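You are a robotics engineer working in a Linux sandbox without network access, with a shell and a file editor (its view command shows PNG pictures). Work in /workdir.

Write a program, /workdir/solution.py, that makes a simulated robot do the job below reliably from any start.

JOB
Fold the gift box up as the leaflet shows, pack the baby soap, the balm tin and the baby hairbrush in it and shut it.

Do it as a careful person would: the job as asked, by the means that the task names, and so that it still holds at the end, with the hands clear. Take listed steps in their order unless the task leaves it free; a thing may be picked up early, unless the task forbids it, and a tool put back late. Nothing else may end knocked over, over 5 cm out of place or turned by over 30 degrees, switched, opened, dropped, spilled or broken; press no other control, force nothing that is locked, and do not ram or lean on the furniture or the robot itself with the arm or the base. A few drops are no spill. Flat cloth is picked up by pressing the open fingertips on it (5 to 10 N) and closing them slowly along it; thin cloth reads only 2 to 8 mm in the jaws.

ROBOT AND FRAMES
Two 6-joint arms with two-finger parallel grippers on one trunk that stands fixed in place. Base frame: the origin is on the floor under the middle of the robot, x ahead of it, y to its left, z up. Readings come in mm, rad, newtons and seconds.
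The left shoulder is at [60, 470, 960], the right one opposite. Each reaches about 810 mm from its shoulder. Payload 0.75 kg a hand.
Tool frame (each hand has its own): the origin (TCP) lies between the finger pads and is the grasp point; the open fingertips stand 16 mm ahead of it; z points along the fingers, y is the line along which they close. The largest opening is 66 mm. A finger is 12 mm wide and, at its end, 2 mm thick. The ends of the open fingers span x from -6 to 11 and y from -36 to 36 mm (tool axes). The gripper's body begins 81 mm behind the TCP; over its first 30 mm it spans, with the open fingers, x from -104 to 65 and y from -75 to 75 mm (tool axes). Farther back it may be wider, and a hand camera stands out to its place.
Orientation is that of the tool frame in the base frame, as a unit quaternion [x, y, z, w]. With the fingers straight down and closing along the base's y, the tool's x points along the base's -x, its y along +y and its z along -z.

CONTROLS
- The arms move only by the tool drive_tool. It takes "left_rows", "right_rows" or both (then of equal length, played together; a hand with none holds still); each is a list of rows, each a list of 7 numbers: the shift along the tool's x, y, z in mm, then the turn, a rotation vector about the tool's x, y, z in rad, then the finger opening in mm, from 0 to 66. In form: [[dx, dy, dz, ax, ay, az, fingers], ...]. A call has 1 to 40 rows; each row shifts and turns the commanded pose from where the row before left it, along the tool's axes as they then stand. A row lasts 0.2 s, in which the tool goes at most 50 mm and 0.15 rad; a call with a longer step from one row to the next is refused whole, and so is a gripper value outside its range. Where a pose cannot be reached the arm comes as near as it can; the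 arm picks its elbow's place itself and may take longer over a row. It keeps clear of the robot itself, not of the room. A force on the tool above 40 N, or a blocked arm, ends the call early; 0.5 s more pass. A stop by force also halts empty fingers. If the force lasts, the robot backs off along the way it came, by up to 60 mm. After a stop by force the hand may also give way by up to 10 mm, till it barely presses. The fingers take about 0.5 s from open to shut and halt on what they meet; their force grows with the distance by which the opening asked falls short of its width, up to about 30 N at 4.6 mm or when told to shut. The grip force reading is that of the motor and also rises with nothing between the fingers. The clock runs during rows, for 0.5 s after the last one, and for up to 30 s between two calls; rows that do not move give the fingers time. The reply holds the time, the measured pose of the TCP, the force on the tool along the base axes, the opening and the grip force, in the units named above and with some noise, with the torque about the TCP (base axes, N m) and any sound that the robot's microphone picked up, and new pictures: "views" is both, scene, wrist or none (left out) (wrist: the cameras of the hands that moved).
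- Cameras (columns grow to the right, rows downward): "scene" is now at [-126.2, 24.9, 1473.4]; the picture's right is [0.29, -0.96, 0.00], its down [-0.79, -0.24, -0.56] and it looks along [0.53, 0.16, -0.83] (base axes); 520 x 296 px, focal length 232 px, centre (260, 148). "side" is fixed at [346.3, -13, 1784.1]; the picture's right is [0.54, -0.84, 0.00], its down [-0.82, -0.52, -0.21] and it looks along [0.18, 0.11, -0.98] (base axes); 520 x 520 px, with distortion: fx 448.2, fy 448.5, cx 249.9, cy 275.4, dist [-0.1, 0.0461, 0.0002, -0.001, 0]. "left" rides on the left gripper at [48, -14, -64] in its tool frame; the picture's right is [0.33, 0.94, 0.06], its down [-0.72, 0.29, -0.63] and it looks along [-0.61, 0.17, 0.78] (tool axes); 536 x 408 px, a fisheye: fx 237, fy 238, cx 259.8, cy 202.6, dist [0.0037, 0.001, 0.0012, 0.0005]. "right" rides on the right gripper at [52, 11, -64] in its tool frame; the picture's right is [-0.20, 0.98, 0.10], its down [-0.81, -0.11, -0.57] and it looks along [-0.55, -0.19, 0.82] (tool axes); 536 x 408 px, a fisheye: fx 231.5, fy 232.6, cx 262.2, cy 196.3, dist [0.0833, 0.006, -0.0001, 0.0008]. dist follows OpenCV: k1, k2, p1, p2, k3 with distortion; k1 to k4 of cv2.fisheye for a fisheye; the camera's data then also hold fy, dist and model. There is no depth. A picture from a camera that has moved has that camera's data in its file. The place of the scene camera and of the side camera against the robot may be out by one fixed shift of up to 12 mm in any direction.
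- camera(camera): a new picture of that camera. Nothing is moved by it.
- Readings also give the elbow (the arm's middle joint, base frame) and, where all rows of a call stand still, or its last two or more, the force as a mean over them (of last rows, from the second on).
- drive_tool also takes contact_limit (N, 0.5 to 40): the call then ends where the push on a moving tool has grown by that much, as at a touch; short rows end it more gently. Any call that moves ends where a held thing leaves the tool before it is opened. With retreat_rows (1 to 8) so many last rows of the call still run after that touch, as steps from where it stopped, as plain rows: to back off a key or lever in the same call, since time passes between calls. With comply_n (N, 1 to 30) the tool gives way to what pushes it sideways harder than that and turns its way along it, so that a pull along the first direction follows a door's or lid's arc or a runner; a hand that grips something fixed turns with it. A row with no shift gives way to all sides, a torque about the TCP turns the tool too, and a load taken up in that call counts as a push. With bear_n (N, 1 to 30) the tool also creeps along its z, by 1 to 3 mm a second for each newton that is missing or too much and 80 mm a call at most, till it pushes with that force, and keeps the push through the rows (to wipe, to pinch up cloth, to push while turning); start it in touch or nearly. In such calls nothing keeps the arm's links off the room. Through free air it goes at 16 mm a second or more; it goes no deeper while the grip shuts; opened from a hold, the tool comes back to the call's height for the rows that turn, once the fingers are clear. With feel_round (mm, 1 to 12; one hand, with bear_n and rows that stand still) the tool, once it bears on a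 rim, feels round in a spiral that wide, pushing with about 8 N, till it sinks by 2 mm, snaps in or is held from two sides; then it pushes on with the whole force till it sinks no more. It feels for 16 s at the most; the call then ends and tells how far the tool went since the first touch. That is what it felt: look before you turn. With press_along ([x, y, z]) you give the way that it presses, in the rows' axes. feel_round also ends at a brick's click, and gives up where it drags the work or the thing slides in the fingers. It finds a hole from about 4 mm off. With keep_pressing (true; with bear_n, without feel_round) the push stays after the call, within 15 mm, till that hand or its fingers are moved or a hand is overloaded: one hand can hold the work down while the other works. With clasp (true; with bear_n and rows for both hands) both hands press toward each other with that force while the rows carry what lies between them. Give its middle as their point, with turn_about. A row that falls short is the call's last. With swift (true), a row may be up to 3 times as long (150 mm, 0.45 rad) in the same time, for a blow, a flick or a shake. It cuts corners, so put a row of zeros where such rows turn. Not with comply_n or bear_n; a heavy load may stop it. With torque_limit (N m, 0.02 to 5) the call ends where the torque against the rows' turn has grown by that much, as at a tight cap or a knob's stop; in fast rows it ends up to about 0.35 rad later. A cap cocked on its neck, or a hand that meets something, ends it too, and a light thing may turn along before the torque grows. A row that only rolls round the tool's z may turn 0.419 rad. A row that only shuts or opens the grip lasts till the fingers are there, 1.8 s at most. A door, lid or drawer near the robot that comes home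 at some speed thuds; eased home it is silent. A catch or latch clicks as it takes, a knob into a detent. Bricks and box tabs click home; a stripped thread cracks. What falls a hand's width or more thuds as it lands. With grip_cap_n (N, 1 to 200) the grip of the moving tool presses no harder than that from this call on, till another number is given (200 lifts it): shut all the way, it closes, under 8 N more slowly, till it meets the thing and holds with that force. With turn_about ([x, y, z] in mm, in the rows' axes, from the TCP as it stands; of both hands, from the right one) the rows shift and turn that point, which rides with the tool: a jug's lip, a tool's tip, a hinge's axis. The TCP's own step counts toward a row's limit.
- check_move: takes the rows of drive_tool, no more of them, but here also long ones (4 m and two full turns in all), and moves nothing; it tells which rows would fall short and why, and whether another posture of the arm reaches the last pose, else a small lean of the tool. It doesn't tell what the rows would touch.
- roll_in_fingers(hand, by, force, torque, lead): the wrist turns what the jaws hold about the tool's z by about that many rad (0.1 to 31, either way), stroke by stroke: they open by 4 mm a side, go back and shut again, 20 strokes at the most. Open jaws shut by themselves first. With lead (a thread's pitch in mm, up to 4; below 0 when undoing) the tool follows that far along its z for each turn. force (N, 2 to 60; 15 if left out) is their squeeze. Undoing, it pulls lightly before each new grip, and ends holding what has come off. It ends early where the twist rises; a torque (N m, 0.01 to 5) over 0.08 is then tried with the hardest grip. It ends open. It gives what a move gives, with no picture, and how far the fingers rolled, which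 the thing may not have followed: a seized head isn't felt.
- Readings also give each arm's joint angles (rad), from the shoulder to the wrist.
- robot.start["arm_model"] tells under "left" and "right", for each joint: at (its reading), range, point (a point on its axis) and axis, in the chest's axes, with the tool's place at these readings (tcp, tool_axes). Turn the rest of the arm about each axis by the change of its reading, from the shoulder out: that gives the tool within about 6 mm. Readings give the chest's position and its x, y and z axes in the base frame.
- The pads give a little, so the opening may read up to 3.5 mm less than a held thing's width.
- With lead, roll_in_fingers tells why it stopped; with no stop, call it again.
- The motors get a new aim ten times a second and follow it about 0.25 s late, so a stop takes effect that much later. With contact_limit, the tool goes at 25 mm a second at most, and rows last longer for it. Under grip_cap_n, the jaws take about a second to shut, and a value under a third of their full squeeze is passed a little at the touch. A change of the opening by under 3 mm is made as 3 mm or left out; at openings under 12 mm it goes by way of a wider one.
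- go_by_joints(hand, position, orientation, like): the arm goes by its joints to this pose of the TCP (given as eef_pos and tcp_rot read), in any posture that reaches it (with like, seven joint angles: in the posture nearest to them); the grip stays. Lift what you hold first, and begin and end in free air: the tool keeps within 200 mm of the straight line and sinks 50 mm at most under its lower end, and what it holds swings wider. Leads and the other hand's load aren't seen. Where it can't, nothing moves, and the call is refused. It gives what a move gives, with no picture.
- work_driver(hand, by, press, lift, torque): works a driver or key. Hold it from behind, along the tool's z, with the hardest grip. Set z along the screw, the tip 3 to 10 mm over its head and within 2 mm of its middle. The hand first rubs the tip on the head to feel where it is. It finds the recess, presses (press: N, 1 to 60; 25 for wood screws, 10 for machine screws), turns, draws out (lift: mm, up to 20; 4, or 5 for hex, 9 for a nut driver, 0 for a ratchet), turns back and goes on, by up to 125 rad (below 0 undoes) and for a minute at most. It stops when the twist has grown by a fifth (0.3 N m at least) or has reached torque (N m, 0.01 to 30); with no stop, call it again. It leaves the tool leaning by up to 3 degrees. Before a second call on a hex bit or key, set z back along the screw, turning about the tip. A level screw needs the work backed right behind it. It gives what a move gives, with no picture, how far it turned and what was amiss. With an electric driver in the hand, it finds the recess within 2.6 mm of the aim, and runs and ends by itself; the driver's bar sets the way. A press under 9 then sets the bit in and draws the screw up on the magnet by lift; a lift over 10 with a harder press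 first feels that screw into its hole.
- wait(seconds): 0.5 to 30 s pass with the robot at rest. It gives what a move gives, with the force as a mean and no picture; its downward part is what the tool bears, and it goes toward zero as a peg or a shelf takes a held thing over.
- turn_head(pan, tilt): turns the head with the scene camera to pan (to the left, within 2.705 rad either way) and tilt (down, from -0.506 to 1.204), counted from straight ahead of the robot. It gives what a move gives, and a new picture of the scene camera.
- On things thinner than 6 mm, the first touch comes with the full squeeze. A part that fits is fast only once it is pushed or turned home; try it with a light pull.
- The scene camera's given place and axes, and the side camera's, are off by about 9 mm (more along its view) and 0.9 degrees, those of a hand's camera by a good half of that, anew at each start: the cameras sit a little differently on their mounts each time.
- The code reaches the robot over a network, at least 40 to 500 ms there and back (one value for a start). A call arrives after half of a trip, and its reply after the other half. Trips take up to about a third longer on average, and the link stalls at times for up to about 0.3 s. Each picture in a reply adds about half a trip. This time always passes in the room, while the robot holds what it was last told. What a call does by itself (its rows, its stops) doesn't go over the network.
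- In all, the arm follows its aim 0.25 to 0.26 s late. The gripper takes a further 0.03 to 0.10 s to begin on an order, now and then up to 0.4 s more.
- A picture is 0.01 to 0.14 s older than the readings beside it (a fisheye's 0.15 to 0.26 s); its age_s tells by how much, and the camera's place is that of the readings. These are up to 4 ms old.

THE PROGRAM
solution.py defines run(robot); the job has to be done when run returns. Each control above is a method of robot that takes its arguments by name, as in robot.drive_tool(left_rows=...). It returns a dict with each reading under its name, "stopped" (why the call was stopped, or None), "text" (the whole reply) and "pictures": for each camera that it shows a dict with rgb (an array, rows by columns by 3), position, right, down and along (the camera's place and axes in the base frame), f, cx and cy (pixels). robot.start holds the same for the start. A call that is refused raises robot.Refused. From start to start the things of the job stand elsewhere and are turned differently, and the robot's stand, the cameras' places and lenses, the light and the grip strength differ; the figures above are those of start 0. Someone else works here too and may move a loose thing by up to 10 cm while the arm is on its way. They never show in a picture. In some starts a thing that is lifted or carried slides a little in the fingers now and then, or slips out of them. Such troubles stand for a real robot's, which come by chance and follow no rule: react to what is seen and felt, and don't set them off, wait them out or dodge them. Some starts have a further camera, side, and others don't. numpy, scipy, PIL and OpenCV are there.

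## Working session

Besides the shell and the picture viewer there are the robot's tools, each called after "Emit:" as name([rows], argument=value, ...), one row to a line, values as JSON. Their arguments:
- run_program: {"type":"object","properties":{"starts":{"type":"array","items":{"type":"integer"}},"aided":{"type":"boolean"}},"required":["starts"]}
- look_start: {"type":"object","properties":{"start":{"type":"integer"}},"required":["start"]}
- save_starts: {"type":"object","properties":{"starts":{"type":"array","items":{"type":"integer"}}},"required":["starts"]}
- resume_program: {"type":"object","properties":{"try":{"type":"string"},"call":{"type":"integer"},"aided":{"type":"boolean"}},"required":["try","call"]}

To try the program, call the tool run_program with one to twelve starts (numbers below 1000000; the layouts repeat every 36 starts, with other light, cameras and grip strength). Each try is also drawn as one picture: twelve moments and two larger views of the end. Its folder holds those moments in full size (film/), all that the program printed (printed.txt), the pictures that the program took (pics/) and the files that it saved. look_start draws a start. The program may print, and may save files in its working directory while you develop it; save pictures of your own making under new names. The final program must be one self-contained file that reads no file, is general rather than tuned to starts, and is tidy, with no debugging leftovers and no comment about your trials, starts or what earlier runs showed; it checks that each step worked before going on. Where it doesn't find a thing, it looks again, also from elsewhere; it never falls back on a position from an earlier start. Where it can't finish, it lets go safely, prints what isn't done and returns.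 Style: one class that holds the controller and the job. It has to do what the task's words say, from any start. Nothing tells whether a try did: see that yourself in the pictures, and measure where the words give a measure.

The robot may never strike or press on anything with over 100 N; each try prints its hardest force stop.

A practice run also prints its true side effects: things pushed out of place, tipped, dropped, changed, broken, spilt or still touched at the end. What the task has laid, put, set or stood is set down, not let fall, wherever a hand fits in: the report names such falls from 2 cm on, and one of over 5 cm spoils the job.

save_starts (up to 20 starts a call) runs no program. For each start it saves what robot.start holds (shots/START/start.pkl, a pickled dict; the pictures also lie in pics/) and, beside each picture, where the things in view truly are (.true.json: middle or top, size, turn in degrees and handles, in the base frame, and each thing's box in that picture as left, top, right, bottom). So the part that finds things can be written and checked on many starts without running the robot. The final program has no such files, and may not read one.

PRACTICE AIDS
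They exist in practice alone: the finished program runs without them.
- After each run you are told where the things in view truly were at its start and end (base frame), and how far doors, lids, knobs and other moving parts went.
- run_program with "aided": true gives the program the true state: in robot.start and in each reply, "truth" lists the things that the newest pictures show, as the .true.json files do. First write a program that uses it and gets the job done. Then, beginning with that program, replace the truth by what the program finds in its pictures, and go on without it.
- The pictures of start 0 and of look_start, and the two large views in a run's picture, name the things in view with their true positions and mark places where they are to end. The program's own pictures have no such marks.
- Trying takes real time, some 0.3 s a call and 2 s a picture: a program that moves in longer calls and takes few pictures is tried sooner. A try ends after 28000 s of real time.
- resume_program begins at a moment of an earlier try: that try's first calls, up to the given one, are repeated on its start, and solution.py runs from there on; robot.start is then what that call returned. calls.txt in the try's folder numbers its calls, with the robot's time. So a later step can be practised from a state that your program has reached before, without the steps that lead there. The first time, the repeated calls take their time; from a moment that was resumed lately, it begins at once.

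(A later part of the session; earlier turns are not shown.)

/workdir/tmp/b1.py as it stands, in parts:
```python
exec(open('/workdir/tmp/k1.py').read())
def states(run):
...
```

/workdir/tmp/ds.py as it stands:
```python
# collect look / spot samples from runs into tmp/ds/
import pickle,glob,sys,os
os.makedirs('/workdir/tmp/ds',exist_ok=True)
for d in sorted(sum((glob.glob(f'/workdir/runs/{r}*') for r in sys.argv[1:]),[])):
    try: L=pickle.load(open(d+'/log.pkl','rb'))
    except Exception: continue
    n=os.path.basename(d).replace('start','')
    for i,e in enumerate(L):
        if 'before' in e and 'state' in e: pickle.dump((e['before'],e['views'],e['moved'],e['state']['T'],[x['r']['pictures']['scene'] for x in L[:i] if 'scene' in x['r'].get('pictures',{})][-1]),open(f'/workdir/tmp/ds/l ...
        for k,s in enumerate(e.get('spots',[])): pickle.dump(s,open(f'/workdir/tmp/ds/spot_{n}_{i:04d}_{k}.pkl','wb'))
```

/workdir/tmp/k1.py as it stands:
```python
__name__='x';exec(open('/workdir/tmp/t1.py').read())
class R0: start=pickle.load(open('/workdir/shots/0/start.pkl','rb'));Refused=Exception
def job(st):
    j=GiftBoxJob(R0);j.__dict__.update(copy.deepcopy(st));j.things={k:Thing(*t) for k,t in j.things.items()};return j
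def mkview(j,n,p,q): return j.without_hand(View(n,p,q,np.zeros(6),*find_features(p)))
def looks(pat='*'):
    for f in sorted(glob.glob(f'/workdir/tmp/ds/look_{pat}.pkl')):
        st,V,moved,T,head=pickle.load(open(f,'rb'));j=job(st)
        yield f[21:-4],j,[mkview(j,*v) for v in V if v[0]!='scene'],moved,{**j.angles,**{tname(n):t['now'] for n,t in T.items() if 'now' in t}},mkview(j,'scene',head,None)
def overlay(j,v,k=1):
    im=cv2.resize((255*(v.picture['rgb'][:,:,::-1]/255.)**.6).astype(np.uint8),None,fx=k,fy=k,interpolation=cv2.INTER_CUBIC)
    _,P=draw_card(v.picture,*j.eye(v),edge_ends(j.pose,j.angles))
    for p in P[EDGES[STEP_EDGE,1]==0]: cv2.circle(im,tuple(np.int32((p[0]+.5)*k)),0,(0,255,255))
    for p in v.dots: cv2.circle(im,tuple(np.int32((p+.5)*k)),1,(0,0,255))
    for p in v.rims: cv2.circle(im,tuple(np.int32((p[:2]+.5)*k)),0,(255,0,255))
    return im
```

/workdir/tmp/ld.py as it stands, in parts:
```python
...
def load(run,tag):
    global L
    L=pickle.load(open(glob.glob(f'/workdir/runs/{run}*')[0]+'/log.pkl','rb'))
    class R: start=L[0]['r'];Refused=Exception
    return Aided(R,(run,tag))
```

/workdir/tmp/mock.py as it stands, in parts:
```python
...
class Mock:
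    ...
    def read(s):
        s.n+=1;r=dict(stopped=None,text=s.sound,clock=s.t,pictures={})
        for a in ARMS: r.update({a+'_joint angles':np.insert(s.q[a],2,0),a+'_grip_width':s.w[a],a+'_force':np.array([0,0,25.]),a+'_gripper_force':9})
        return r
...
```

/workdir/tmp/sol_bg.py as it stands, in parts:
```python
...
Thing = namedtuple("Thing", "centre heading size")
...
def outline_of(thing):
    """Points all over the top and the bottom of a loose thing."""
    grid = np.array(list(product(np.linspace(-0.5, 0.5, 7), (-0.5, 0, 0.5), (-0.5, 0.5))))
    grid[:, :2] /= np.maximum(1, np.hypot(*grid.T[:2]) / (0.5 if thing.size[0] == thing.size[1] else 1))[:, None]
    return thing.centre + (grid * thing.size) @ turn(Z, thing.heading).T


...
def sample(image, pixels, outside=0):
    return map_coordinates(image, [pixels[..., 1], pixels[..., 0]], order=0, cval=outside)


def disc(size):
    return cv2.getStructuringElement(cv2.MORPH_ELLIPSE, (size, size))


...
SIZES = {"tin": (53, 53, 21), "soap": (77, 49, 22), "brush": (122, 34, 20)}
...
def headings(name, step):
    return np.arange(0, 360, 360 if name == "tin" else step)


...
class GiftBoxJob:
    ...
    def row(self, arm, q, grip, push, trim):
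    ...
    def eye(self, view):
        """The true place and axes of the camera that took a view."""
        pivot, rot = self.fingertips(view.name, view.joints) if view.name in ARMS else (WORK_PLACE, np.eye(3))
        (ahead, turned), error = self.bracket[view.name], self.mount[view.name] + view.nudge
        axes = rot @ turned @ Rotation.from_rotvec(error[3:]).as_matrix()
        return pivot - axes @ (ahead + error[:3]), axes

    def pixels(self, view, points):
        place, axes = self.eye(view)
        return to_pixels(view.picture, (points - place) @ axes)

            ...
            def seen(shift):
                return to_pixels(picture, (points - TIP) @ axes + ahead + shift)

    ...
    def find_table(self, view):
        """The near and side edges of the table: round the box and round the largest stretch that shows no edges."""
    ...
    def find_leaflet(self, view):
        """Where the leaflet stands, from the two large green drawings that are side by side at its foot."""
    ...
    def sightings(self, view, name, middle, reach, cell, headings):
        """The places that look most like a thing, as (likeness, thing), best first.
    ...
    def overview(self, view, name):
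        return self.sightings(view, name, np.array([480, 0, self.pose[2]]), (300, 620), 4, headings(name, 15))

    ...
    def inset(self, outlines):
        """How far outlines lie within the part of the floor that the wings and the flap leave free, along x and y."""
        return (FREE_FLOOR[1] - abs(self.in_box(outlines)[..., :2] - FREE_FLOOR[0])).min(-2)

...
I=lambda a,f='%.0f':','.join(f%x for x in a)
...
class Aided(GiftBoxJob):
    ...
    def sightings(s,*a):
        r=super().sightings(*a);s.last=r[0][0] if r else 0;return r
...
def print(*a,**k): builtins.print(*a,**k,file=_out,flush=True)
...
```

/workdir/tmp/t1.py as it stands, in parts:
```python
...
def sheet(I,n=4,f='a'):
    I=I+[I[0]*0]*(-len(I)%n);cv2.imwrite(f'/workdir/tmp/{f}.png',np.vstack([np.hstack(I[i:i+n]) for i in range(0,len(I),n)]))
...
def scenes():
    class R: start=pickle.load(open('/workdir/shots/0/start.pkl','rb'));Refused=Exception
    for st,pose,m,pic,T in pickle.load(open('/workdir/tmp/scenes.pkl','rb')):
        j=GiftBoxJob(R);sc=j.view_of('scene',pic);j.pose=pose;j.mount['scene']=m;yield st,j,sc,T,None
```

Emit:
run_program(starts=[75,86,108,79,81], aided=true)

```text
start 75: the program ran to its end; ended at 2822 s after 1213 calls; force stops 0; side effects: none; picture: runs/098_start75/film.png
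truly, at the start (base frame, mm): gift box middle [487.0, 36.0, 740.0], turned -6.0 degrees; baby soap middle [311.0, -304.0, 749.0], turned -60.0 degrees; gift box inside top [487.0, 37.0, 741.0], turned -6.0 degrees; balm tin middle [305.0, -159.0, 749.0], turned -95.0 degrees; baby hairbrush middle [569.0, -261.0, 748.0], turned -168.0 degrees; gift box left side middle [376.0, 47.0, 740.0], turned to 0.0 degrees (shut 90.0, open 0.0); gift box inner wall middle [470.0, -135.0, 740.0], turned to 0.0 degrees (shut 90.0, open 0.0); gift box left back ear middle [388.0, 162.0, 740.0], turned to 0.0 degrees (shut 90.0, open 0.0); gift box left front ear middle [365.0, -70.0, 740.0], turned to -0.0 degrees (shut 90.0, open 0.0); gift box wall top middle [472.0, -108.0, 740.0], turned to -0.0 degrees (shut 90.0, open 0.0); gift box front wall middle [475.0, -80.0, 740.0], turned to -0.0 degrees (shut 90.0, open 0.0); gift box back wall middle [498.0, 151.0, 740.0], turned to -0.0 degrees (shut 90.0, open 0.0); gift box left lid wing middle [409.0, 275.0, 740.0], turned to 0.0 degrees (shut 90.0, open 0.0); gift box right front ear middle [585.0, -92.0, 740.0], turned to -0.0 degrees (shut 90.0, open 0.0); gift box lid middle [510.0, 262.0, 740.0], turned to 0.0 degrees (shut 90.0, open 0.0); gift box right side middle [597.0, 24.0, 740.0], turned to 0.0 degrees (shut 90.0, open 0.0)
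truly, at the end (base frame, mm): gift box middle [418.0, 2.0, 740.0], turned -10.0 degrees; baby soap middle [459.0, 30.0, 752.0], turned 81.0 degrees; gift box inside top [419.0, 4.0, 741.0], turned -10.0 degrees; balm tin middle [387.0, 44.0, 752.0], turned 90.0 degrees; baby hairbrush middle [408.0, -39.0, 752.0], turned 169.0 degrees
truly, parts that move: gift box left side turns from 90 (shut) to 0 (open) degrees: 0 at the start, 0 to 159.5 on the way, 90 at the end; gift box inner wall turns from 90 (shut) to 0 (open) degrees: 0 at the start, 0 to 109 on the way, 88.5 at the end; gift box left back ear turns from 90 (shut) to 0 (open) degrees: 0 at the start, -73.5 to 168.5 on the way, 89.4 at the end; gift box left front ear turns from 90 (shut) to 0 (open) degrees: -0 at the start, -73.5 to 171.7 on the way, 89.6 at the end; gift box wall top turns from 90 (shut) to 0 (open) degrees: -0 at the start, -0.5 to 97 on the way, 90.7 at the end; gift box front wall turns from 90 (shut) to 0 (open) degrees: -0 at the start, -0.1 to 91.3 on the way, 89.4 at the end; gift box back wall turns from 90 (shut) to 0 (open) degrees: -0 at the start, -0.4 to 90.5 on the way, 87.6 at the end; gift box left lid wing turns from 90 (shut) to 0 (open) degrees: 0 at the start, 0 to 167.6 on the way, 93.4 at the end

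start 86: the program ran to its end; ended at 3208 s after 1349 calls; force stops 5, the hardest at 49 N; side effects: none; picture: runs/098_start86/film.png
truly, at the start (base frame, mm): gift box middle [420.0, 139.0, 734.0], turned 40.0 degrees; baby soap middle [541.0, -211.0, 743.0], turned -11.0 degrees; gift box inside top [419.0, 141.0, 735.0], turned 40.0 degrees; balm tin middle [422.0, -203.0, 742.0], turned 104.0 degrees; baby hairbrush middle [303.0, -136.0, 742.0], turned -103.0 degrees; gift box back wall middle [346.0, 229.0, 734.0], turned to -0.0 degrees (shut 90.0, open 0.0); gift box left side middle [335.0, 68.0, 734.0], turned to 0.0 degrees (shut 90.0, open 0.0); gift box left back ear middle [261.0, 158.0, 734.0], turned to 0.0 degrees (shut 90.0, open 0.0); gift box right side middle [506.0, 210.0, 734.0], turned to -0.0 degrees (shut 90.0, open 0.0); gift box right back ear middle [432.0, 299.0, 734.0], turned to 0.0 degrees (shut 90.0, open 0.0); gift box front wall middle [494.0, 50.0, 734.0], turned to -0.0 degrees (shut 90.0, open 0.0); gift box lid middle [275.0, 314.0, 734.0], turned to -0.0 degrees (shut 90.0, open 0.0); gift box left front ear middle [410.0, -22.0, 734.0], turned to -0.0 degrees (shut 90.0, open 0.0); gift box left lid wing middle [195.0, 252.0, 734.0], turned to 0.0 degrees (shut 90.0, open 0.0); gift box wall top middle [512.0, 28.0, 734.0], turned to -0.0 degrees (shut 90.0, open 0.0); gift box right lid wing middle [351.0, 381.0, 734.0], turned to 0.0 degrees (shut 90.0, open 0.0)
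truly, at the end (base frame, mm): gift box middle [418.0, 18.0, 734.0], turned 4.0 degrees; baby soap middle [382.0, 49.0, 746.0], turned 95.0 degrees; gift box inside top [418.0, 20.0, 735.0], turned 4.0 degrees; balm tin middle [451.0, 57.0, 745.0], turned -116.0 degrees; baby hairbrush middle [416.0, -25.0, 746.0], turned 1.0 degrees
truly, parts that move: gift box back wall turns from 90 (shut) to 0 (open) degrees: -0 at the start, -0.1 to 90.5 on the way, 87.6 at the end; gift box left side turns from 90 (shut) to 0 (open) degrees: 0 at the start, 0 to 159.4 on the way, 89.7 at the end; gift box left back ear turns from 90 (shut) to 0 (open) degrees: 0 at the start, -73.2 to 170.6 on the way, 89.4 at the end; gift box right side turns from 90 (shut) to 0 (open) degrees: -0 at the start, -0 to 160.6 on the way, 91.4 at the end; gift box right back ear turns from 90 (shut) to 0 (open) degrees: 0 at the start, -76.8 to 165.6 on the way, 89.5 at the end; gift box front wall turns from 90 (shut) to 0 (open) degrees: -0 at the start, -0.1 to 91.3 on the way, 89.4 at the end; gift box lid turns from 90 (shut) to 0 (open) degrees: -0 at the start, -3.4 to 94.6 on the way, 94.6 at the end; gift box left front ear turns from 90 (shut) to 0 (open) degrees: -0 at the start, -73.2 to 171.3 on the way, 89.6 at the end

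start 108: the program ran to its end; ended at 3314 s after 1341 calls; force stops 1, the hardest at 40 N; side effects: none; picture: runs/098_start108/film.png
truly, at the start (base frame, mm): gift box middle [522.0, 224.0, 741.0], turned -8.0 degrees; baby soap middle [442.0, -89.0, 751.0], turned 162.0 degrees; gift box inside top [522.0, 225.0, 742.0], turned -8.0 degrees; balm tin middle [439.0, -16.0, 750.0], turned -110.0 degrees; baby hairbrush middle [566.0, -224.0, 749.0], turned 98.0 degrees; gift box left side middle [412.0, 239.0, 741.0], turned to 0.0 degrees (shut 90.0, open 0.0); gift box left front ear middle [396.0, 122.0, 741.0], turned to -0.0 degrees (shut 90.0, open 0.0); gift box front wall middle [506.0, 108.0, 741.0], turned to -0.0 degrees (shut 90.0, open 0.0); gift box wall top middle [503.0, 81.0, 741.0], turned to -0.0 degrees (shut 90.0, open 0.0); gift box left back ear middle [428.0, 353.0, 741.0], turned to 0.0 degrees (shut 90.0, open 0.0); gift box inner wall middle [499.0, 54.0, 741.0], turned to 0.0 degrees (shut 90.0, open 0.0); gift box back wall middle [538.0, 339.0, 741.0], turned to -0.0 degrees (shut 90.0, open 0.0); gift box right front ear middle [616.0, 92.0, 741.0], turned to -0.0 degrees (shut 90.0, open 0.0); gift box right side middle [632.0, 209.0, 741.0], turned to 0.0 degrees (shut 90.0, open 0.0); gift box left lid wing middle [453.0, 466.0, 741.0], turned to 0.0 degrees (shut 90.0, open 0.0); gift box right back ear middle [648.0, 323.0, 741.0], turned to 0.0 degrees (shut 90.0, open 0.0)
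truly, at the end (base frame, mm): gift box middle [483.0, -42.0, 741.0], turned -5.0 degrees; baby soap middle [522.0, -8.0, 754.0], turned 84.0 degrees; gift box inside top [483.0, -40.0, 742.0], turned -5.0 degrees; balm tin middle [451.0, -1.0, 753.0], turned -156.0 degrees; baby hairbrush middle [479.0, -84.0, 752.0], turned 174.0 degrees
truly, parts that move: gift box left side turns from 90 (shut) to 0 (open) degrees: 0 at the start, 0 to 160.5 on the way, 91.1 at the end; gift box left front ear turns from 90 (shut) to 0 (open) degrees: -0 at the start, -76.7 to 172 on the way, 89.6 at the end; gift box front wall turns from 90 (shut) to 0 (open) degrees: -0 at the start, -0.1 to 92.2 on the way, 89.4 at the end; gift box wall top turns from 90 (shut) to 0 (open) degrees: -0 at the start, -0.1 to 97.3 on the way, 90.5 at the end; gift box left back ear turns from 90 (shut) to 0 (open) degrees: 0 at the start, -76.6 to 168.6 on the way, 89.5 at the end; gift box inner wall turns from 90 (shut) to 0 (open) degrees: 0 at the start, -0.1 to 109.3 on the way, 88.7 at the end; gift box back wall turns from 90 (shut) to 0 (open) degrees: -0 at the start, -0.1 to 90.6 on the way, 87.6 at the end; gift box right front ear turns from 90 (shut) to 0 (open) degrees: -0 at the start, -73.5 to 172 on the way, 89.6 at the end

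start 79: the program ran to its end; ended at 3369 s after 1300 calls; force stops 2, the hardest at 43 N; side effects: none; picture: runs/098_start79/film.png
truly, at the start (base frame, mm): gift box middle [481.0, 206.0, 731.0], turned 8.0 degrees; baby soap middle [249.0, -45.0, 741.0], turned -8.0 degrees; gift box inside top [481.0, 207.0, 733.0], turned 8.0 degrees; balm tin middle [381.0, -65.0, 741.0], turned 137.0 degrees; baby hairbrush middle [481.0, -169.0, 740.0], turned -27.0 degrees; gift box left back ear middle [354.0, 304.0, 731.0], turned to 0.0 degrees (shut 90.0, open 0.0); gift box back wall middle [464.0, 321.0, 731.0], turned to -0.0 degrees (shut 90.0, open 0.0); gift box left side middle [371.0, 190.0, 731.0], turned to 0.0 degrees (shut 90.0, open 0.0); gift box left lid wing middle [347.0, 419.0, 731.0], turned to 0.0 degrees (shut 90.0, open 0.0); gift box lid middle [448.0, 431.0, 731.0], turned to 0.0 degrees (shut 90.0, open 0.0); gift box right back ear middle [574.0, 336.0, 731.0], turned to 0.0 degrees (shut 90.0, open 0.0); gift box right side middle [591.0, 222.0, 731.0], turned to 0.0 degrees (shut 90.0, open 0.0); gift box left front ear middle [388.0, 73.0, 731.0], turned to -0.0 degrees (shut 90.0, open 0.0); gift box front wall middle [498.0, 91.0, 731.0], turned to -0.0 degrees (shut 90.0, open 0.0); gift box wall top middle [502.0, 63.0, 731.0], turned to -0.0 degrees (shut 90.0, open 0.0); gift box right lid wing middle [547.0, 449.0, 731.0], turned to 0.0 degrees (shut 90.0, open 0.0)
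truly, at the end (base frame, mm): gift box middle [418.0, 31.0, 731.0], turned 0.0 degrees; baby soap middle [309.0, -420.0, 741.0], turned -44.0 degrees; gift box inside top [418.0, 33.0, 733.0], turned 0.0 degrees; balm tin middle [443.0, -315.0, 741.0], turned 133.0 degrees; baby hairbrush middle [413.0, -9.0, 743.0], turned -179.0 degrees; gift box lid flap middle [418.0, 320.0, 851.0], turned to 66.9 degrees (shut 90.0, open 0.0); gift box left lid wing middle [337.0, 238.0, 811.0], turned to 93.3 degrees (shut 90.0, open 0.0); gift box lid middle [418.0, 244.0, 793.0], turned to -0.9 degrees (shut 90.0, open 0.0); gift box right lid wing middle [498.0, 239.0, 811.0], turned to 95.8 degrees (shut 90.0, open 0.0); gift box left back ear middle [359.0, 118.0, 756.0], turned to 92.8 degrees (shut 90.0, open 0.0)
truly, parts that move: gift box left back ear turns from 90 (shut) to 0 (open) degrees: 0 at the start, -76.8 to 168.1 on the way, 92.8 at the end; gift box back wall turns from 90 (shut) to 0 (open) degrees: -0 at the start, -1.5 to 27.5 on the way, 27.4 at the end; gift box left side turns from 90 (shut) to 0 (open) degrees: 0 at the start, 0 to 160.5 on the way, 89.9 at the end; gift box left lid wing turns from 90 (shut) to 0 (open) degrees: 0 at the start, 0 to 167.4 on the way, 93.3 at the end; gift box lid turns from 90 (shut) to 0 (open) degrees: 0 at the start, -1.6 to 4.3 on the way, -0.9 at the end; gift box right back ear turns from 90 (shut) to 0 (open) degrees: 0 at the start, -71.1 to 166.7 on the way, 92.3 at the end; gift box right side turns from 90 (shut) to 0 (open) degrees: 0 at the start, 0 to 158.8 on the way, 91.4 at the end; gift box left front ear turns from 90 (shut) to 0 (open) degrees: -0 at the start, -71.3 to 168.2 on the way,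 89.6 at the end

start 81: the program ran to its end; ended at 4345 s after 1728 calls; force stops 0; side effects: none; picture: runs/098_start81/film.png
truly, at the start (base frame, mm): gift box middle [385.0, 133.0, 747.0], turned -22.0 degrees; baby soap middle [330.0, -313.0, 756.0], turned -120.0 degrees; gift box inside top [386.0, 134.0, 748.0], turned -22.0 degrees; balm tin middle [385.0, -248.0, 756.0], turned -62.0 degrees; baby hairbrush middle [587.0, -222.0, 755.0], turned 140.0 degrees; gift box left front ear middle [238.0, 65.0, 747.0], turned to -0.0 degrees (shut 90.0, open 0.0); gift box front wall middle [342.0, 25.0, 747.0], turned to -0.0 degrees (shut 90.0, open 0.0); gift box wall top middle [331.0, -1.0, 747.0], turned to -0.0 degrees (shut 90.0, open 0.0); gift box left side middle [282.0, 174.0, 747.0], turned to 0.0 degrees (shut 90.0, open 0.0); gift box inner wall middle [321.0, -26.0, 747.0], turned to 0.0 degrees (shut 90.0, open 0.0); gift box right front ear middle [444.0, -18.0, 747.0], turned to -0.0 degrees (shut 90.0, open 0.0); gift box right side middle [488.0, 91.0, 747.0], turned to 0.0 degrees (shut 90.0, open 0.0); gift box left back ear middle [325.0, 282.0, 747.0], turned to 0.0 degrees (shut 90.0, open 0.0); gift box back wall middle [428.0, 241.0, 747.0], turned to -0.0 degrees (shut 90.0, open 0.0); gift box right back ear middle [531.0, 199.0, 747.0], turned to 0.0 degrees (shut 90.0, open 0.0)
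truly, at the end (base frame, mm): gift box middle [432.0, 16.0, 747.0], turned -3.0 degrees; baby soap middle [466.0, -8.0, 759.0], turned 87.0 degrees; gift box inside top [432.0, 18.0, 748.0], turned -3.0 degrees; balm tin middle [385.0, -248.0, 756.0], turned -62.0 degrees; baby hairbrush middle [437.0, -346.0, 759.0], turned -32.0 degrees; gift box lid flap middle [448.0, 322.0, 839.0], turned to 57.9 degrees (shut 90.0, open 0.0); gift box left lid wing middle [361.0, 237.0, 811.0], turned to 88.1 degrees (shut 90.0, open 0.0); gift box lid middle [444.0, 235.0, 791.0], turned to -1.8 degrees (shut 90.0, open 0.0); gift box right lid wing middle [524.0, 228.0, 811.0], turned to 95.6 degrees (shut 90.0, open 0.0)
truly, parts that move: gift box left front ear turns from 90 (shut) to 0 (open) degrees: -0 at the start, -77.6 to 168.3 on the way, 89.6 at the end; gift box front wall turns from 90 (shut) to 0 (open) degrees: -0 at the start, -0.1 to 91.3 on the way, 89.4 at the end; gift box wall top turns from 90 (shut) to 0 (open) degrees: -0 at the start, -0.6 to 97.2 on the way, 89.2 at the end; gift box left side turns from 90 (shut) to 0 (open) degrees: 0 at the start, 0 to 160.8 on the way, 91.4 at the end; gift box inner wall turns from 90 (shut) to 0 (open) degrees: 0 at the start, 0 to 109.8 on the way, 90 at the end; gift box right front ear turns from 90 (shut) to 0 (open) degrees: -0 at the start, -76.7 to 171 on the way, 89.6 at the end; gift box right side turns from 90 (shut) to 0 (open) degrees: 0 at the start, 0 to 160.4 on the way, 91.5 at the end; gift box left back ear turns from 90 (shut) to 0 (open) degrees: 0 at the start, -77.6 to 171 on the way, 93.2 at the end
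```

```bash
cd /workdir; cat > fl.sh <<'E'
# anomalies of a run prefix
for d in /workdir/runs/$1*; do echo "== $(basename $d)"; grep -v '^   [0-9]' $d/out.txt | grep -v '^Setback: stopped' | grep -E "${2:-!|Setback|Giving|rror|^end|after|shut}" | sed 's/stopped in row.*//' | cut -c1-${3:-120}; done
E
sh fl.sh 098_start75;sh fl.sh 098_start86;sh fl.sh 098_start108; grep -v '^   [0-9]' runs/098_start79/out.txt | sed -n '/raise the back/,$p' | cut -c1-100 | head -40;
```

```text
== 098_start75
   ! 646 row 5 (right hand): the held thing left the tool
   ! 648 row 4 (right hand): the held thing left the tool
   ! 687 heard: click, click
1192 shut the lid 2 left: 1203 look lfe=94/90 rfe=94/90 bw=89/88 lid=89/95 flap=72/85
The box is folded, packed and shut.
after
after
after
end 1213 cpu 251
== 098_start86
   ! 239 row 5 (left hand): 43 N 
239 right side 5 left: Setback: 
   ! 706 row 2 (right hand): the held thing left the tool
   ! 709 row 3 (right hand): the held thing left the tool
   ! 711 row 5 (right hand): the held thing left the tool
   ! 751 heard: click, click
   ! 841 row 5 (left hand): 49 N 
841 right wing 0 left: Setback: 
   ! 862 row 4 (left hand): 44 N 
862 right wing 0 left: Setback: 
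   ! 881 row 6 (left hand): 43 N 
881 right wing 0 left: Setback: 
   ! 949 row 6 (left hand): 41 N 
1153 pack the brush 1 right: Setback: the brush is not in the hand
1329 shut the lid 2 left: 1339 look lfe=94/90 lbe=94/89 bw=89 lid=91/95 rw=97/94 flap=65/85
The box is folded, packed and shut.
after
after
after
end 1349 cpu 326
== 098_start108
   ! 376 row 6 (right hand): 40 N 
376 left side 1 right: Setback: 
   ! 769 row 3 (right hand): the held thing left the tool
   ! 812 heard: click, click
1320 shut the lid 3 left: 1331 look d(-2,7,0,-0) lfe=101/90 rfe=95/90 rbe=94/90 fw=85/89 wt=94/90 bw=92/88 lid=86/95 rw=
The box is folded, packed and shut.
after
after
after
end 1341 cpu 344
1046 raise the back wall 2 left: 1056 look ls=93/90 bw=23/27 lid=4/-1
1061 see brush 388,-376,316 0.61 err -1,-2,1
1081 laid brush 420,-8,180
1081 pack the brush 2 right: 1090 look bw=24/27 lid=3/-1
1093 see brush 415,-7,178 0.56 err -6,-0,-3
1097 see soap 750,-531,178 0.52 err 433,-116,-138
1100 see soap None 0.46 
1106 see soap 772,-498,0 0.52 err 455,-83,44
1109 see soap None 0.46 
1115 see soap 784,-576,294 0.51 err 467,-161,-22
1115 pack the soap 2 right: Setback: the soap is out of reach
1127 look
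1130 see brush 416,-8,182 0.64 err -4,-2,1
1136 see soap None 0.45 
1142 see soap 498,-578,12 0.60 err 181,-161,56
1145 see soap 496,-494,356 0.64 err 180,-77,40
1148 see soap 560,-550,142 0.56 err 243,-135,-174
1151 see soap None 0.50 
1157 see soap 699,-495,2 0.57 err 382,-80,46
1157 pack the soap 2 right: Setback: the soap does not lie still
1169 look rw=99/96
1172 see brush 416,-8,182 0.63 err -4,-2,1
1175 see soap None 0.50 
1181 see soap 492,-529,166 0.56 err 174,-113,-150
1184 see soap 404,-556,206 0.52 err 87,-140,-110
1187 see soap 319,-450,36 0.50 err 2,-33,80
1190 see soap 314,-420,316 0.53 err -2,-3,0
1190 pack the soap 2 right: Setback: the soap does not lie still
1202 look rw=99/96
1205 see brush 416,-8,180 0.64 err -4,-2,-1
1208 see soap None 0.48 
1214 see soap 497,-578,12 0.61 err 180,-162,56
1217 see soap 488,-492,354 0.63 err 171,-76,38
1220 see soap 552,-550,144 0.55 err 236,-134,-172
1223 see soap None 0.49 
1229 see soap 418,-522,160 0.57 err 101,-106,-156
1229 pack the soap 2 right: Setback: the soap does not lie still
1242 look rw=99/96
1245 see brush 416,-7,180 0.72 err -4,-0,-1
1248 see soap None 0.45 
```

```bash
cd /workdir && grep -v '^   [0-9]' runs/098_start81/out.txt | sed -n '/raise the back/,$p' | cut -c1-90 | head -50; cat tmp/sweep.txt | sed 's/The box is folded, packed and shut./OK/; s/[bst]@[-0-9]*,[-0-9]*,[-0-9]*,[0-9]; //g' | cut -c1-200
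```

```text
921 raise the back wall 3 left: 931 look rfe=94/90 bw=23/27 lid=4/-1
935 see brush 406,-370,224 0.58 err 1,-1,0
950 laid brush 392,26,267
950 pack the brush 2 right: 959 look lfe=93/90 rfe=94/90 lid=2/-1
962 see brush 389,23,270 0.59 err -5,0,0
966 see soap 334,-312,240 0.72 err 2,-1,0
978 laid soap 475,-3,87
978 pack the soap 2 right: 988 look lfe=93/90 rfe=94/90 bw=24/27 lid=2/-1
991 see brush 391,23,268 0.56 err -2,0,-2
991 see soap 473,-4,86 0.64 err 0,1,-1
995 see tin None 0.00 
1001 see tin None 0.31 
Setback: no tin is seen at [ 392. -244.]
1007 see tin None 0.32 
Setback: no tin is seen at [ 392. -244.]
1015 see tin None 0.00 
Setback: no tin is seen at [396. 160.]
1021 see tin None 0.37 
Setback: no tin is seen at [439.  19.]
1027 see tin None 0.44 
Setback: no tin is seen at [450. 248.]
1033 see tin None 0.38 
Setback: no tin is seen at [608.  10.]
1040 see tin None 0.00 
Setback: no tin is seen at [620. 240.]
1046 see tin None 0.00 
Setback: no tin is seen at [269.  27.]
1052 see tin 437,122,-6 0.55 err 30,369
1055 see tin None 0.31 
1061 see tin None 0.36 
Setback: no tin is seen at [437. 122.]
1068 see tin None 0.31 
Setback: no tin is seen at [ 392. -244.]
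1075 see tin None 0.00 
Setback: no tin is seen at [396. 160.]
1081 see tin 388,154,-6 0.52 err -20,398
1084 see tin None 0.44 
1091 see tin None 0.00 
Setback: no tin is seen at [388. 154.]
1098 see tin None 0.32 
Setback: no tin is seen at [ 392. -244.]
1105 see tin None 0.00 
Setback: no tin is seen at [404. 164.]
1111 see tin None 0.41 
Setback: no tin is seen at [439.  19.]
1117 see tin None 0.35 
Setback: no tin is seen at [450. 248.]
1123 see tin None 0.37 
Setback: no tin is seen at [608.  10.]
1130 see tin None 0.31 

 1: > 445,20,0; > 415,20,-15; t@0,48,30,22; OK; 
 4: > 460,0,0; > 415,20,-15; b@-4,-40,0,10; OK; 
 6: brush 17 390,-450; > 460,-40,0; ftrbe 17; OK; 
 8: > 400,20,13; > 400,20,0; b@-4,-40,0,10; OK; 
 10: > 445,-40,0; ftrbe 15; OK; 
 11: brush 49 330,-90; > 407,110,9; > 415,20,0; OK; 
 13: > 445,-0,-8; > 445,0,0; > 415,20,-15; b@48,4,90,10; t@-4,48,90,15; OK; 
 14: > 415,20,-0; OK; 
 15: brush 51 310,-130; > 415,20,25; > 415,20,0; OK; 
 16: > 415,20,0; t@4,48,120,20; OK; 
 17: > 400,20,0; OK; 
 18: > 370,20,0; > 400,40,0; t@4,48,30,19; OK; 
 19: > 415,20,0; OK; 
 20: > 415,20,0; OK; 
 21: brush 24 570,-290; > 415,20,0; t@40,0,0,11; OK; 
 22: > 415,20,0; b@48,4,90,10; OK; 
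 23: > 415,20,0; OK; 
 24: > 415,20,0; OK; 
 25: tin 25 650,-190; > 415,20,0; OK; 
 26: > 415,20,0; OK; 
 27: > 415,20,0; b@-4,56,0,17; t@40,0,0,15; OK; 
 28: > 385,60,47; > 385,60,-0; b@-4,-40,0,11; s@-36,36,90,11; t@36,32,60,12; OK; 
 29: > 415,20,0; OK; 
 30: > 415,20,0; OK; 
 31: brush 21 610,-290; > 385,20,-9; > 385,20,0; > 400,40,0; b@-4,-40,0,10; OK; 
 32: > 415,20,0; t@0,48,30,16; OK; 
 33: > 370,80,0; > 400,80,0; > 370,40,0; ftlbe 14; > 400,40,0; t@0,40,150,16; OK; 
 34: > 400,20,45; > 400,20,0; b@-4,56,0,20; t@40,-0,0,10; OK; 
 35: > 415,20,0; b@48,4,90,11; OK; 
```

```bash
cd /workdir && export OMP_NUM_THREADS=1 && grep -v '^   [0-9]' runs/098_start81/out.txt | grep -v 'tin\|look' | tail -22 | cut -c1-100; python3 tmp/ds.py 097 098; cat > tmp/s1.py <<'E'
exec(open('/workdir/tmp/k1.py').read())
Im=[]
for n in sys.argv[1:]:
    f=glob.glob(f'/workdir/tmp/ds/spot_{n}*')[0]
    st,v,name,a=pickle.load(open(f,'rb'));j=job(st);v=mkview(j,*v)
    im=v.picture['rgb'][:,:,::-1].copy();m=np.uint8(v.card<0);im[m!=cv2.erode(m,disc(3))]=(0,0,255);cv2.putText(im,n+name,(3,14),0,.5,(0,255,255),1);Im.append(im)
sheet(Im,3)
E
python3 tmp/s1.py 098_81_0995 098_81_1001 098_81_1007 098_79_1097 098_79_1136 098_79_1142
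```

```text
1654 see brush None 0.48 
Setback: no brush is seen at [ 448. -340.]
1661 see brush None 0.42 
Setback: no brush is seen at [568. 368.]
1668 see brush None 0.41 
Setback: no brush is seen at [435.  18.]
1675 see brush None 0.38 
Setback: no brush is seen at [448. 248.]
1681 see brush None 0.00 
Setback: no brush is seen at [605.   9.]
1687 see brush None 0.00 
Setback: no brush is seen at [617. 239.]
1695 see brush None 0.46 
Setback: no brush is seen at [266.  28.]
1701 see brush None 0.00 
Setback: no brush is seen at [278. 257.]
1704 pack the brush 2 right: Setback: the brush is not to be found
1718 see soap 468,-4,86 0.65 err -1,1,-1
after lw=88.1 lid=-1.8 flap=57.9 rw=95.6
after lw=88.1 lid=-1.8 flap=57.9 rw=95.6
after lw=88.1 lid=-1.8 flap=57.9 rw=95.6
end 1728 cpu 330
```

View /workdir/tmp/a.png

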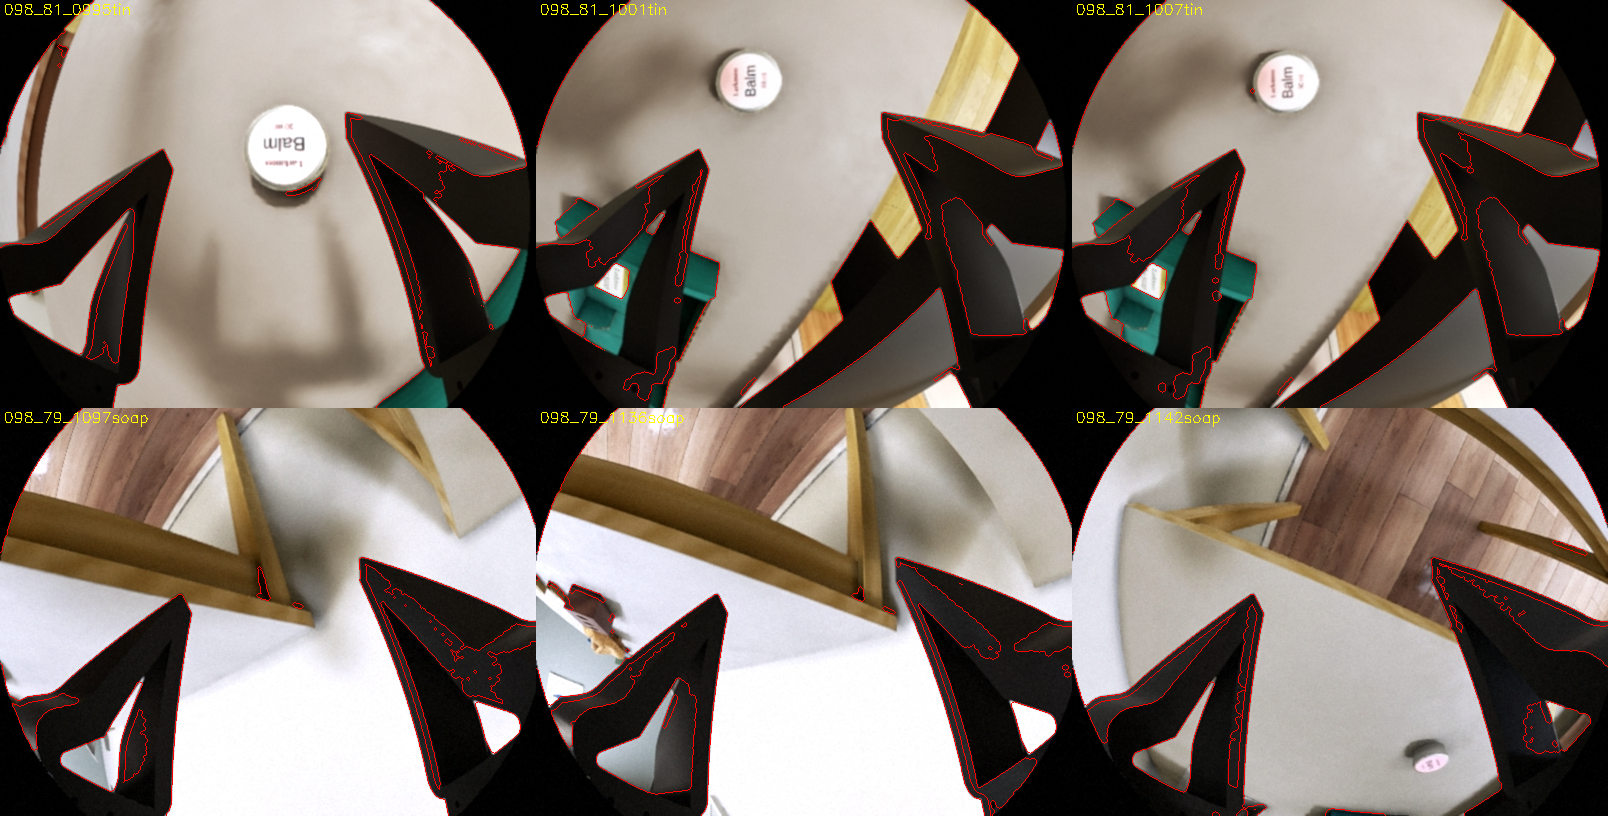

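```bash
cd /workdir && export OMP_NUM_THREADS=1 && cat > tmp/mkds.py <<'E'
# samples (state, view, place, truth of things) for recognition
import pickle,glob,sys,os,numpy as np
NAMES=dict(soap='baby soap',tin='balm tin',brush='baby hairbrush')
os.makedirs('/workdir/tmp/rs',exist_ok=True)
for d in sorted(sum((glob.glob(f'/workdir/runs/{r}*') for r in sys.argv[1:]),[])):
    L=pickle.load(open(d+'/log.pkl','rb'));n=os.path.basename(d).replace('start','');T={};st=None;lasth=None;k=0;seen=[]
    for i,e in enumerate(L):
        now={t['name']:t for t in e['r'].get('truth') or []};T.update({m:now[NAMES[m]] for m in NAMES if NAMES[m] in now})
        st=e.get('state',st)
        for s in e.get('spots',[])[:1]:
            st=s[0];key=np.r_[s[1][2],np.concatenate([np.array(t['centre'])/100 for t in T.values()])]
            if any(len(x)==len(key) and abs(x-key).max()<.15 for x in seen): continue
            seen.append(key);pickle.dump((st,s[1],s[3][0],dict(T)),open(f'/workdir/tmp/rs/hand_{n}_{i:04d}.pkl','wb'))
        if st and st['table'] is not None and e['tag']=='camera' and 'scene' in e['r']['pictures']:
            nx=[x for x in L[i:i+16] if 'state' in x];s2=nx[0]['state'] if nx else st
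            key=np.concatenate([t['centre'] for t in T.values()]);k+=1
            if lasth is None or len(key)!=len(lasth) or abs(key-lasth).max()>10 or k%15==0:
                lasth=key;pickle.dump((s2,('scene',e['r']['pictures']['scene'],None),None,dict(T)),open(f'/workdir/tmp/rs/head_{n}_{i:04d}.pkl','wb'))
    print(n,*[(m,t['size']) for m,t in sorted(T.items())])
E
python3 tmp/mkds.py 094 096 097_start84 097_start86 098; ls tmp/rs | cut -c1-4 | uniq -c; python3 - <<'E'
import pickle,numpy as np
S=pickle.load(open('/workdir/tmp/scenes.pkl','rb'))
for n in ('baby soap','balm tin','baby hairbrush'):
    a=np.array([[*T[n]['size'],T[n]['centre'][2]-T['gift box']['centre'][2]] for *_,T in S if n in T]);print(n,a.min(0),a.max(0))
E
```

```text
094_14 ('brush', [122.0, 34.0, 20.0]) ('soap', [68.0, 44.0, 21.0]) ('tin', [48.0, 48.0, 20.0])
094_3 ('brush', [122.0, 34.0, 20.0]) ('soap', [76.0, 49.0, 21.0]) ('tin', [51.0, 51.0, 21.0])
094_6 ('brush', [122.0, 34.0, 20.0]) ('soap', [68.0, 43.0, 23.0]) ('tin', [51.0, 51.0, 21.0])
096_3 ('brush', [122.0, 34.0, 20.0]) ('soap', [76.0, 49.0, 21.0]) ('tin', [51.0, 51.0, 21.0])
097_84 ('brush', [122.0, 34.0, 20.0]) ('soap', [76.0, 48.0, 24.0]) ('tin', [52.0, 52.0, 22.0])
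097_86 ('brush', [122.0, 34.0, 20.0]) ('soap', [68.0, 44.0, 21.0]) ('tin', [48.0, 48.0, 20.0])
098_108 ('brush', [122.0, 34.0, 20.0]) ('soap', [75.0, 48.0, 24.0]) ('tin', [52.0, 52.0, 23.0])
098_75 ('brush', [122.0, 34.0, 20.0]) ('soap', [76.0, 49.0, 21.0]) ('tin', [51.0, 51.0, 21.0])
098_79 ('brush', [122.0, 34.0, 20.0]) ('soap', [76.0, 49.0, 22.0]) ('tin', [50.0, 50.0, 22.0])
098_81 ('brush', [122.0, 34.0, 20.0]) ('soap', [70.0, 45.0, 21.0]) ('tin', [47.0, 47.0, 21.0])
098_86 ('brush', [122.0, 34.0, 20.0]) ('soap', [68.0, 44.0, 21.0]) ('tin', [48.0, 48.0, 20.0])
    140 hand
     71 head
baby soap [66. 42. 20.  8.] [77. 49. 24. 11.]
balm tin [45. 45. 19.  8.] [53. 53. 23. 10.]
baby hairbrush [122.  34.  20.   8.] [122.  34.  20.   9.]
```

```bash
cd /workdir && export OMP_NUM_THREADS=1 && cat > tmp/r1.py <<'E'
exec(open('/workdir/tmp/k1.py').read())
def samples(kind):
    for f in sorted(glob.glob(f'/workdir/tmp/rs/{kind}*.pkl')):
        st,v,place,T=pickle.load(open(f,'rb'));j=job(st);v=mkview(j,*v)
        yield f[21:-4],j,v,place,{n:Thing(np.array(t['centre']),t['yaw'],np.array(SIZES[n])) for n,t in T.items()}
    if kind=='head':
        for st,j,sc,T,L in scenes():
            j.find_table(sc);j.find_leaflet(sc)
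            yield f's{st}',j,sc,None,{n:Thing(np.array(T[m]['centre']),T[m]['yaw'],np.array(SIZES[n])) for n,m in NAMES.items() if m in T}
def visible(j,v,t):
    px=j.pixels(v,outline_of(t))
    if v.name=='scene': return (sample(v.card,px)==0).mean()<.1
    return sample(cv2.erode(j.blind[v.name],disc(13)),px,1).mean()<.1 and np.linalg.norm((t.centre-j.eye(v)[0])[:2])<170
def evaluate(kind):
    R=[]
    for tag,j,v,place,T in samples(kind):
        for n in SIZES:
            j.things={m:t for m,t in T.items() if m!=n}
            S=j.overview(v,n) if place is None else j.sightings(v,n,place,(150,150),3,headings(n,10))
            t=T.get(n);d=[np.linalg.norm((x[1].centre-t.centre)[:2]) if t else 99 for x in S]
            vis=t is not None and visible(j,v,t) and (place is None or abs(t.centre-place)[:2].max()<110)
            box=t is not None and j.inset(outline_of(t)).min()>-30
            R.append((tag,n,vis,box,max([0]+[x[0] for x,e in zip(S,d) if e<22]),max([0]+[x[0] for x,e in zip(S,d) if e>45]),[x[1].centre for x,e in zip(S,d) if e>45][:1]))
    for n in SIZES:
        for box in (0,1):
            a=sorted((r[4],r[0]) for r in R if r[1]==n and r[2] and r[3]==box)
            if a: print(n,['table','box'][box],len(a),'med %.2f'%a[len(a)//2][0],*['%.2f %s'%x for x in a[:4]])
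        a=sorted((r[5],r[0]+'@'+I(r[6][0][:2])) for r in R if r[1]==n and r[6])[::-1];print('   false',*['%.2f %s'%x for x in a[:4]],'| >true:',sum(r[1]==n and r[2] and r[5]>r[4] for r in R))
if sys.argv[0].endswith('r1.py'): evaluate(sys.argv[1])
E
(time python3 tmp/r1.py hand) > tmp/o1.txt 2>&1 & python3 tmp/r1.py head; wait; cat tmp/o1.txt
```

```text
tin table 118 med 0.70 0.49 s1001 0.53 098_75_0719 0.53 098_75_1089 0.53 s36
tin box 6 med 0.37 0.00 098_108_1320 0.00 098_75_1164 0.00 098_86_1282 0.37 098_108_1274
   false 0.56 s6@600,240 0.49 098_86_0681@276,292 0.48 098_86_0340@276,288 0.48 098_86_0076@412,-16 | >true: 4
soap table 108 med 0.78 0.00 098_79_0094 0.51 098_79_0724 0.51 098_79_1050 0.51 098_79_0372
soap box 11 med 0.56 0.00 098_108_1274 0.00 098_108_1320 0.00 098_86_1329 0.46 098_75_1164
   false 0.61 098_86_0340@264,348 0.60 098_86_0681@264,348 0.59 098_86_1220@700,-572 0.59 097_86_0057@700,-572 | >true: 10
brush table 90 med 0.63 0.00 s29 0.00 s39 0.49 s36 0.49 s5
brush box 9 med 0.41 0.00 098_108_1320 0.00 098_86_1329 0.38 098_75_1164 0.40 098_81_0953
   false 0.54 s16@552,120 0.52 096_3_0870@476,228 0.52 098_86_0340@244,-72 0.50 098_86_1159@532,36 | >true: 6
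tin table 23 med 0.57 0.00 098_81_0995 0.00 098_81_1162 0.00 098_81_1168 0.00 098_81_1571
tin box 3 med 0.74 0.71 098_108_1252 0.74 098_75_1125 0.74 098_86_1259
   false 0.56 098_81_1478@436,71 0.52 098_81_1261@414,262 0.51 098_81_1299@430,110 0.51 098_81_1687@467,143 | >true: 0
soap table 14 med 0.74 0.00 098_79_0077 0.59 098_79_1190 0.61 098_75_1072 0.63 098_79_1061
soap box 16 med 0.71 0.58 098_81_1347 0.61 098_81_0991 0.61 098_81_1021 0.62 098_81_1267
   false 0.61 098_81_0935@377,-334 0.58 098_79_1275@442,-530 0.57 098_81_1261@417,175 0.57 098_79_1214@512,-572 | >true: 1
brush table 22 med 0.55 0.47 098_81_1527 0.47 098_81_1571 0.48 098_81_1533 0.48 098_86_1169
brush box 21 med 0.69 0.43 098_81_1347 0.49 098_81_1267 0.50 098_81_0991 0.51 098_81_1021
   false 0.55 098_81_1347@529,16 0.54 098_81_1546@457,290 0.53 098_79_1130@520,48 0.53 098_81_1213@367,-41 | >true: 2

real	2m34.774s
user	2m29.230s
sys	0m1.733s
```

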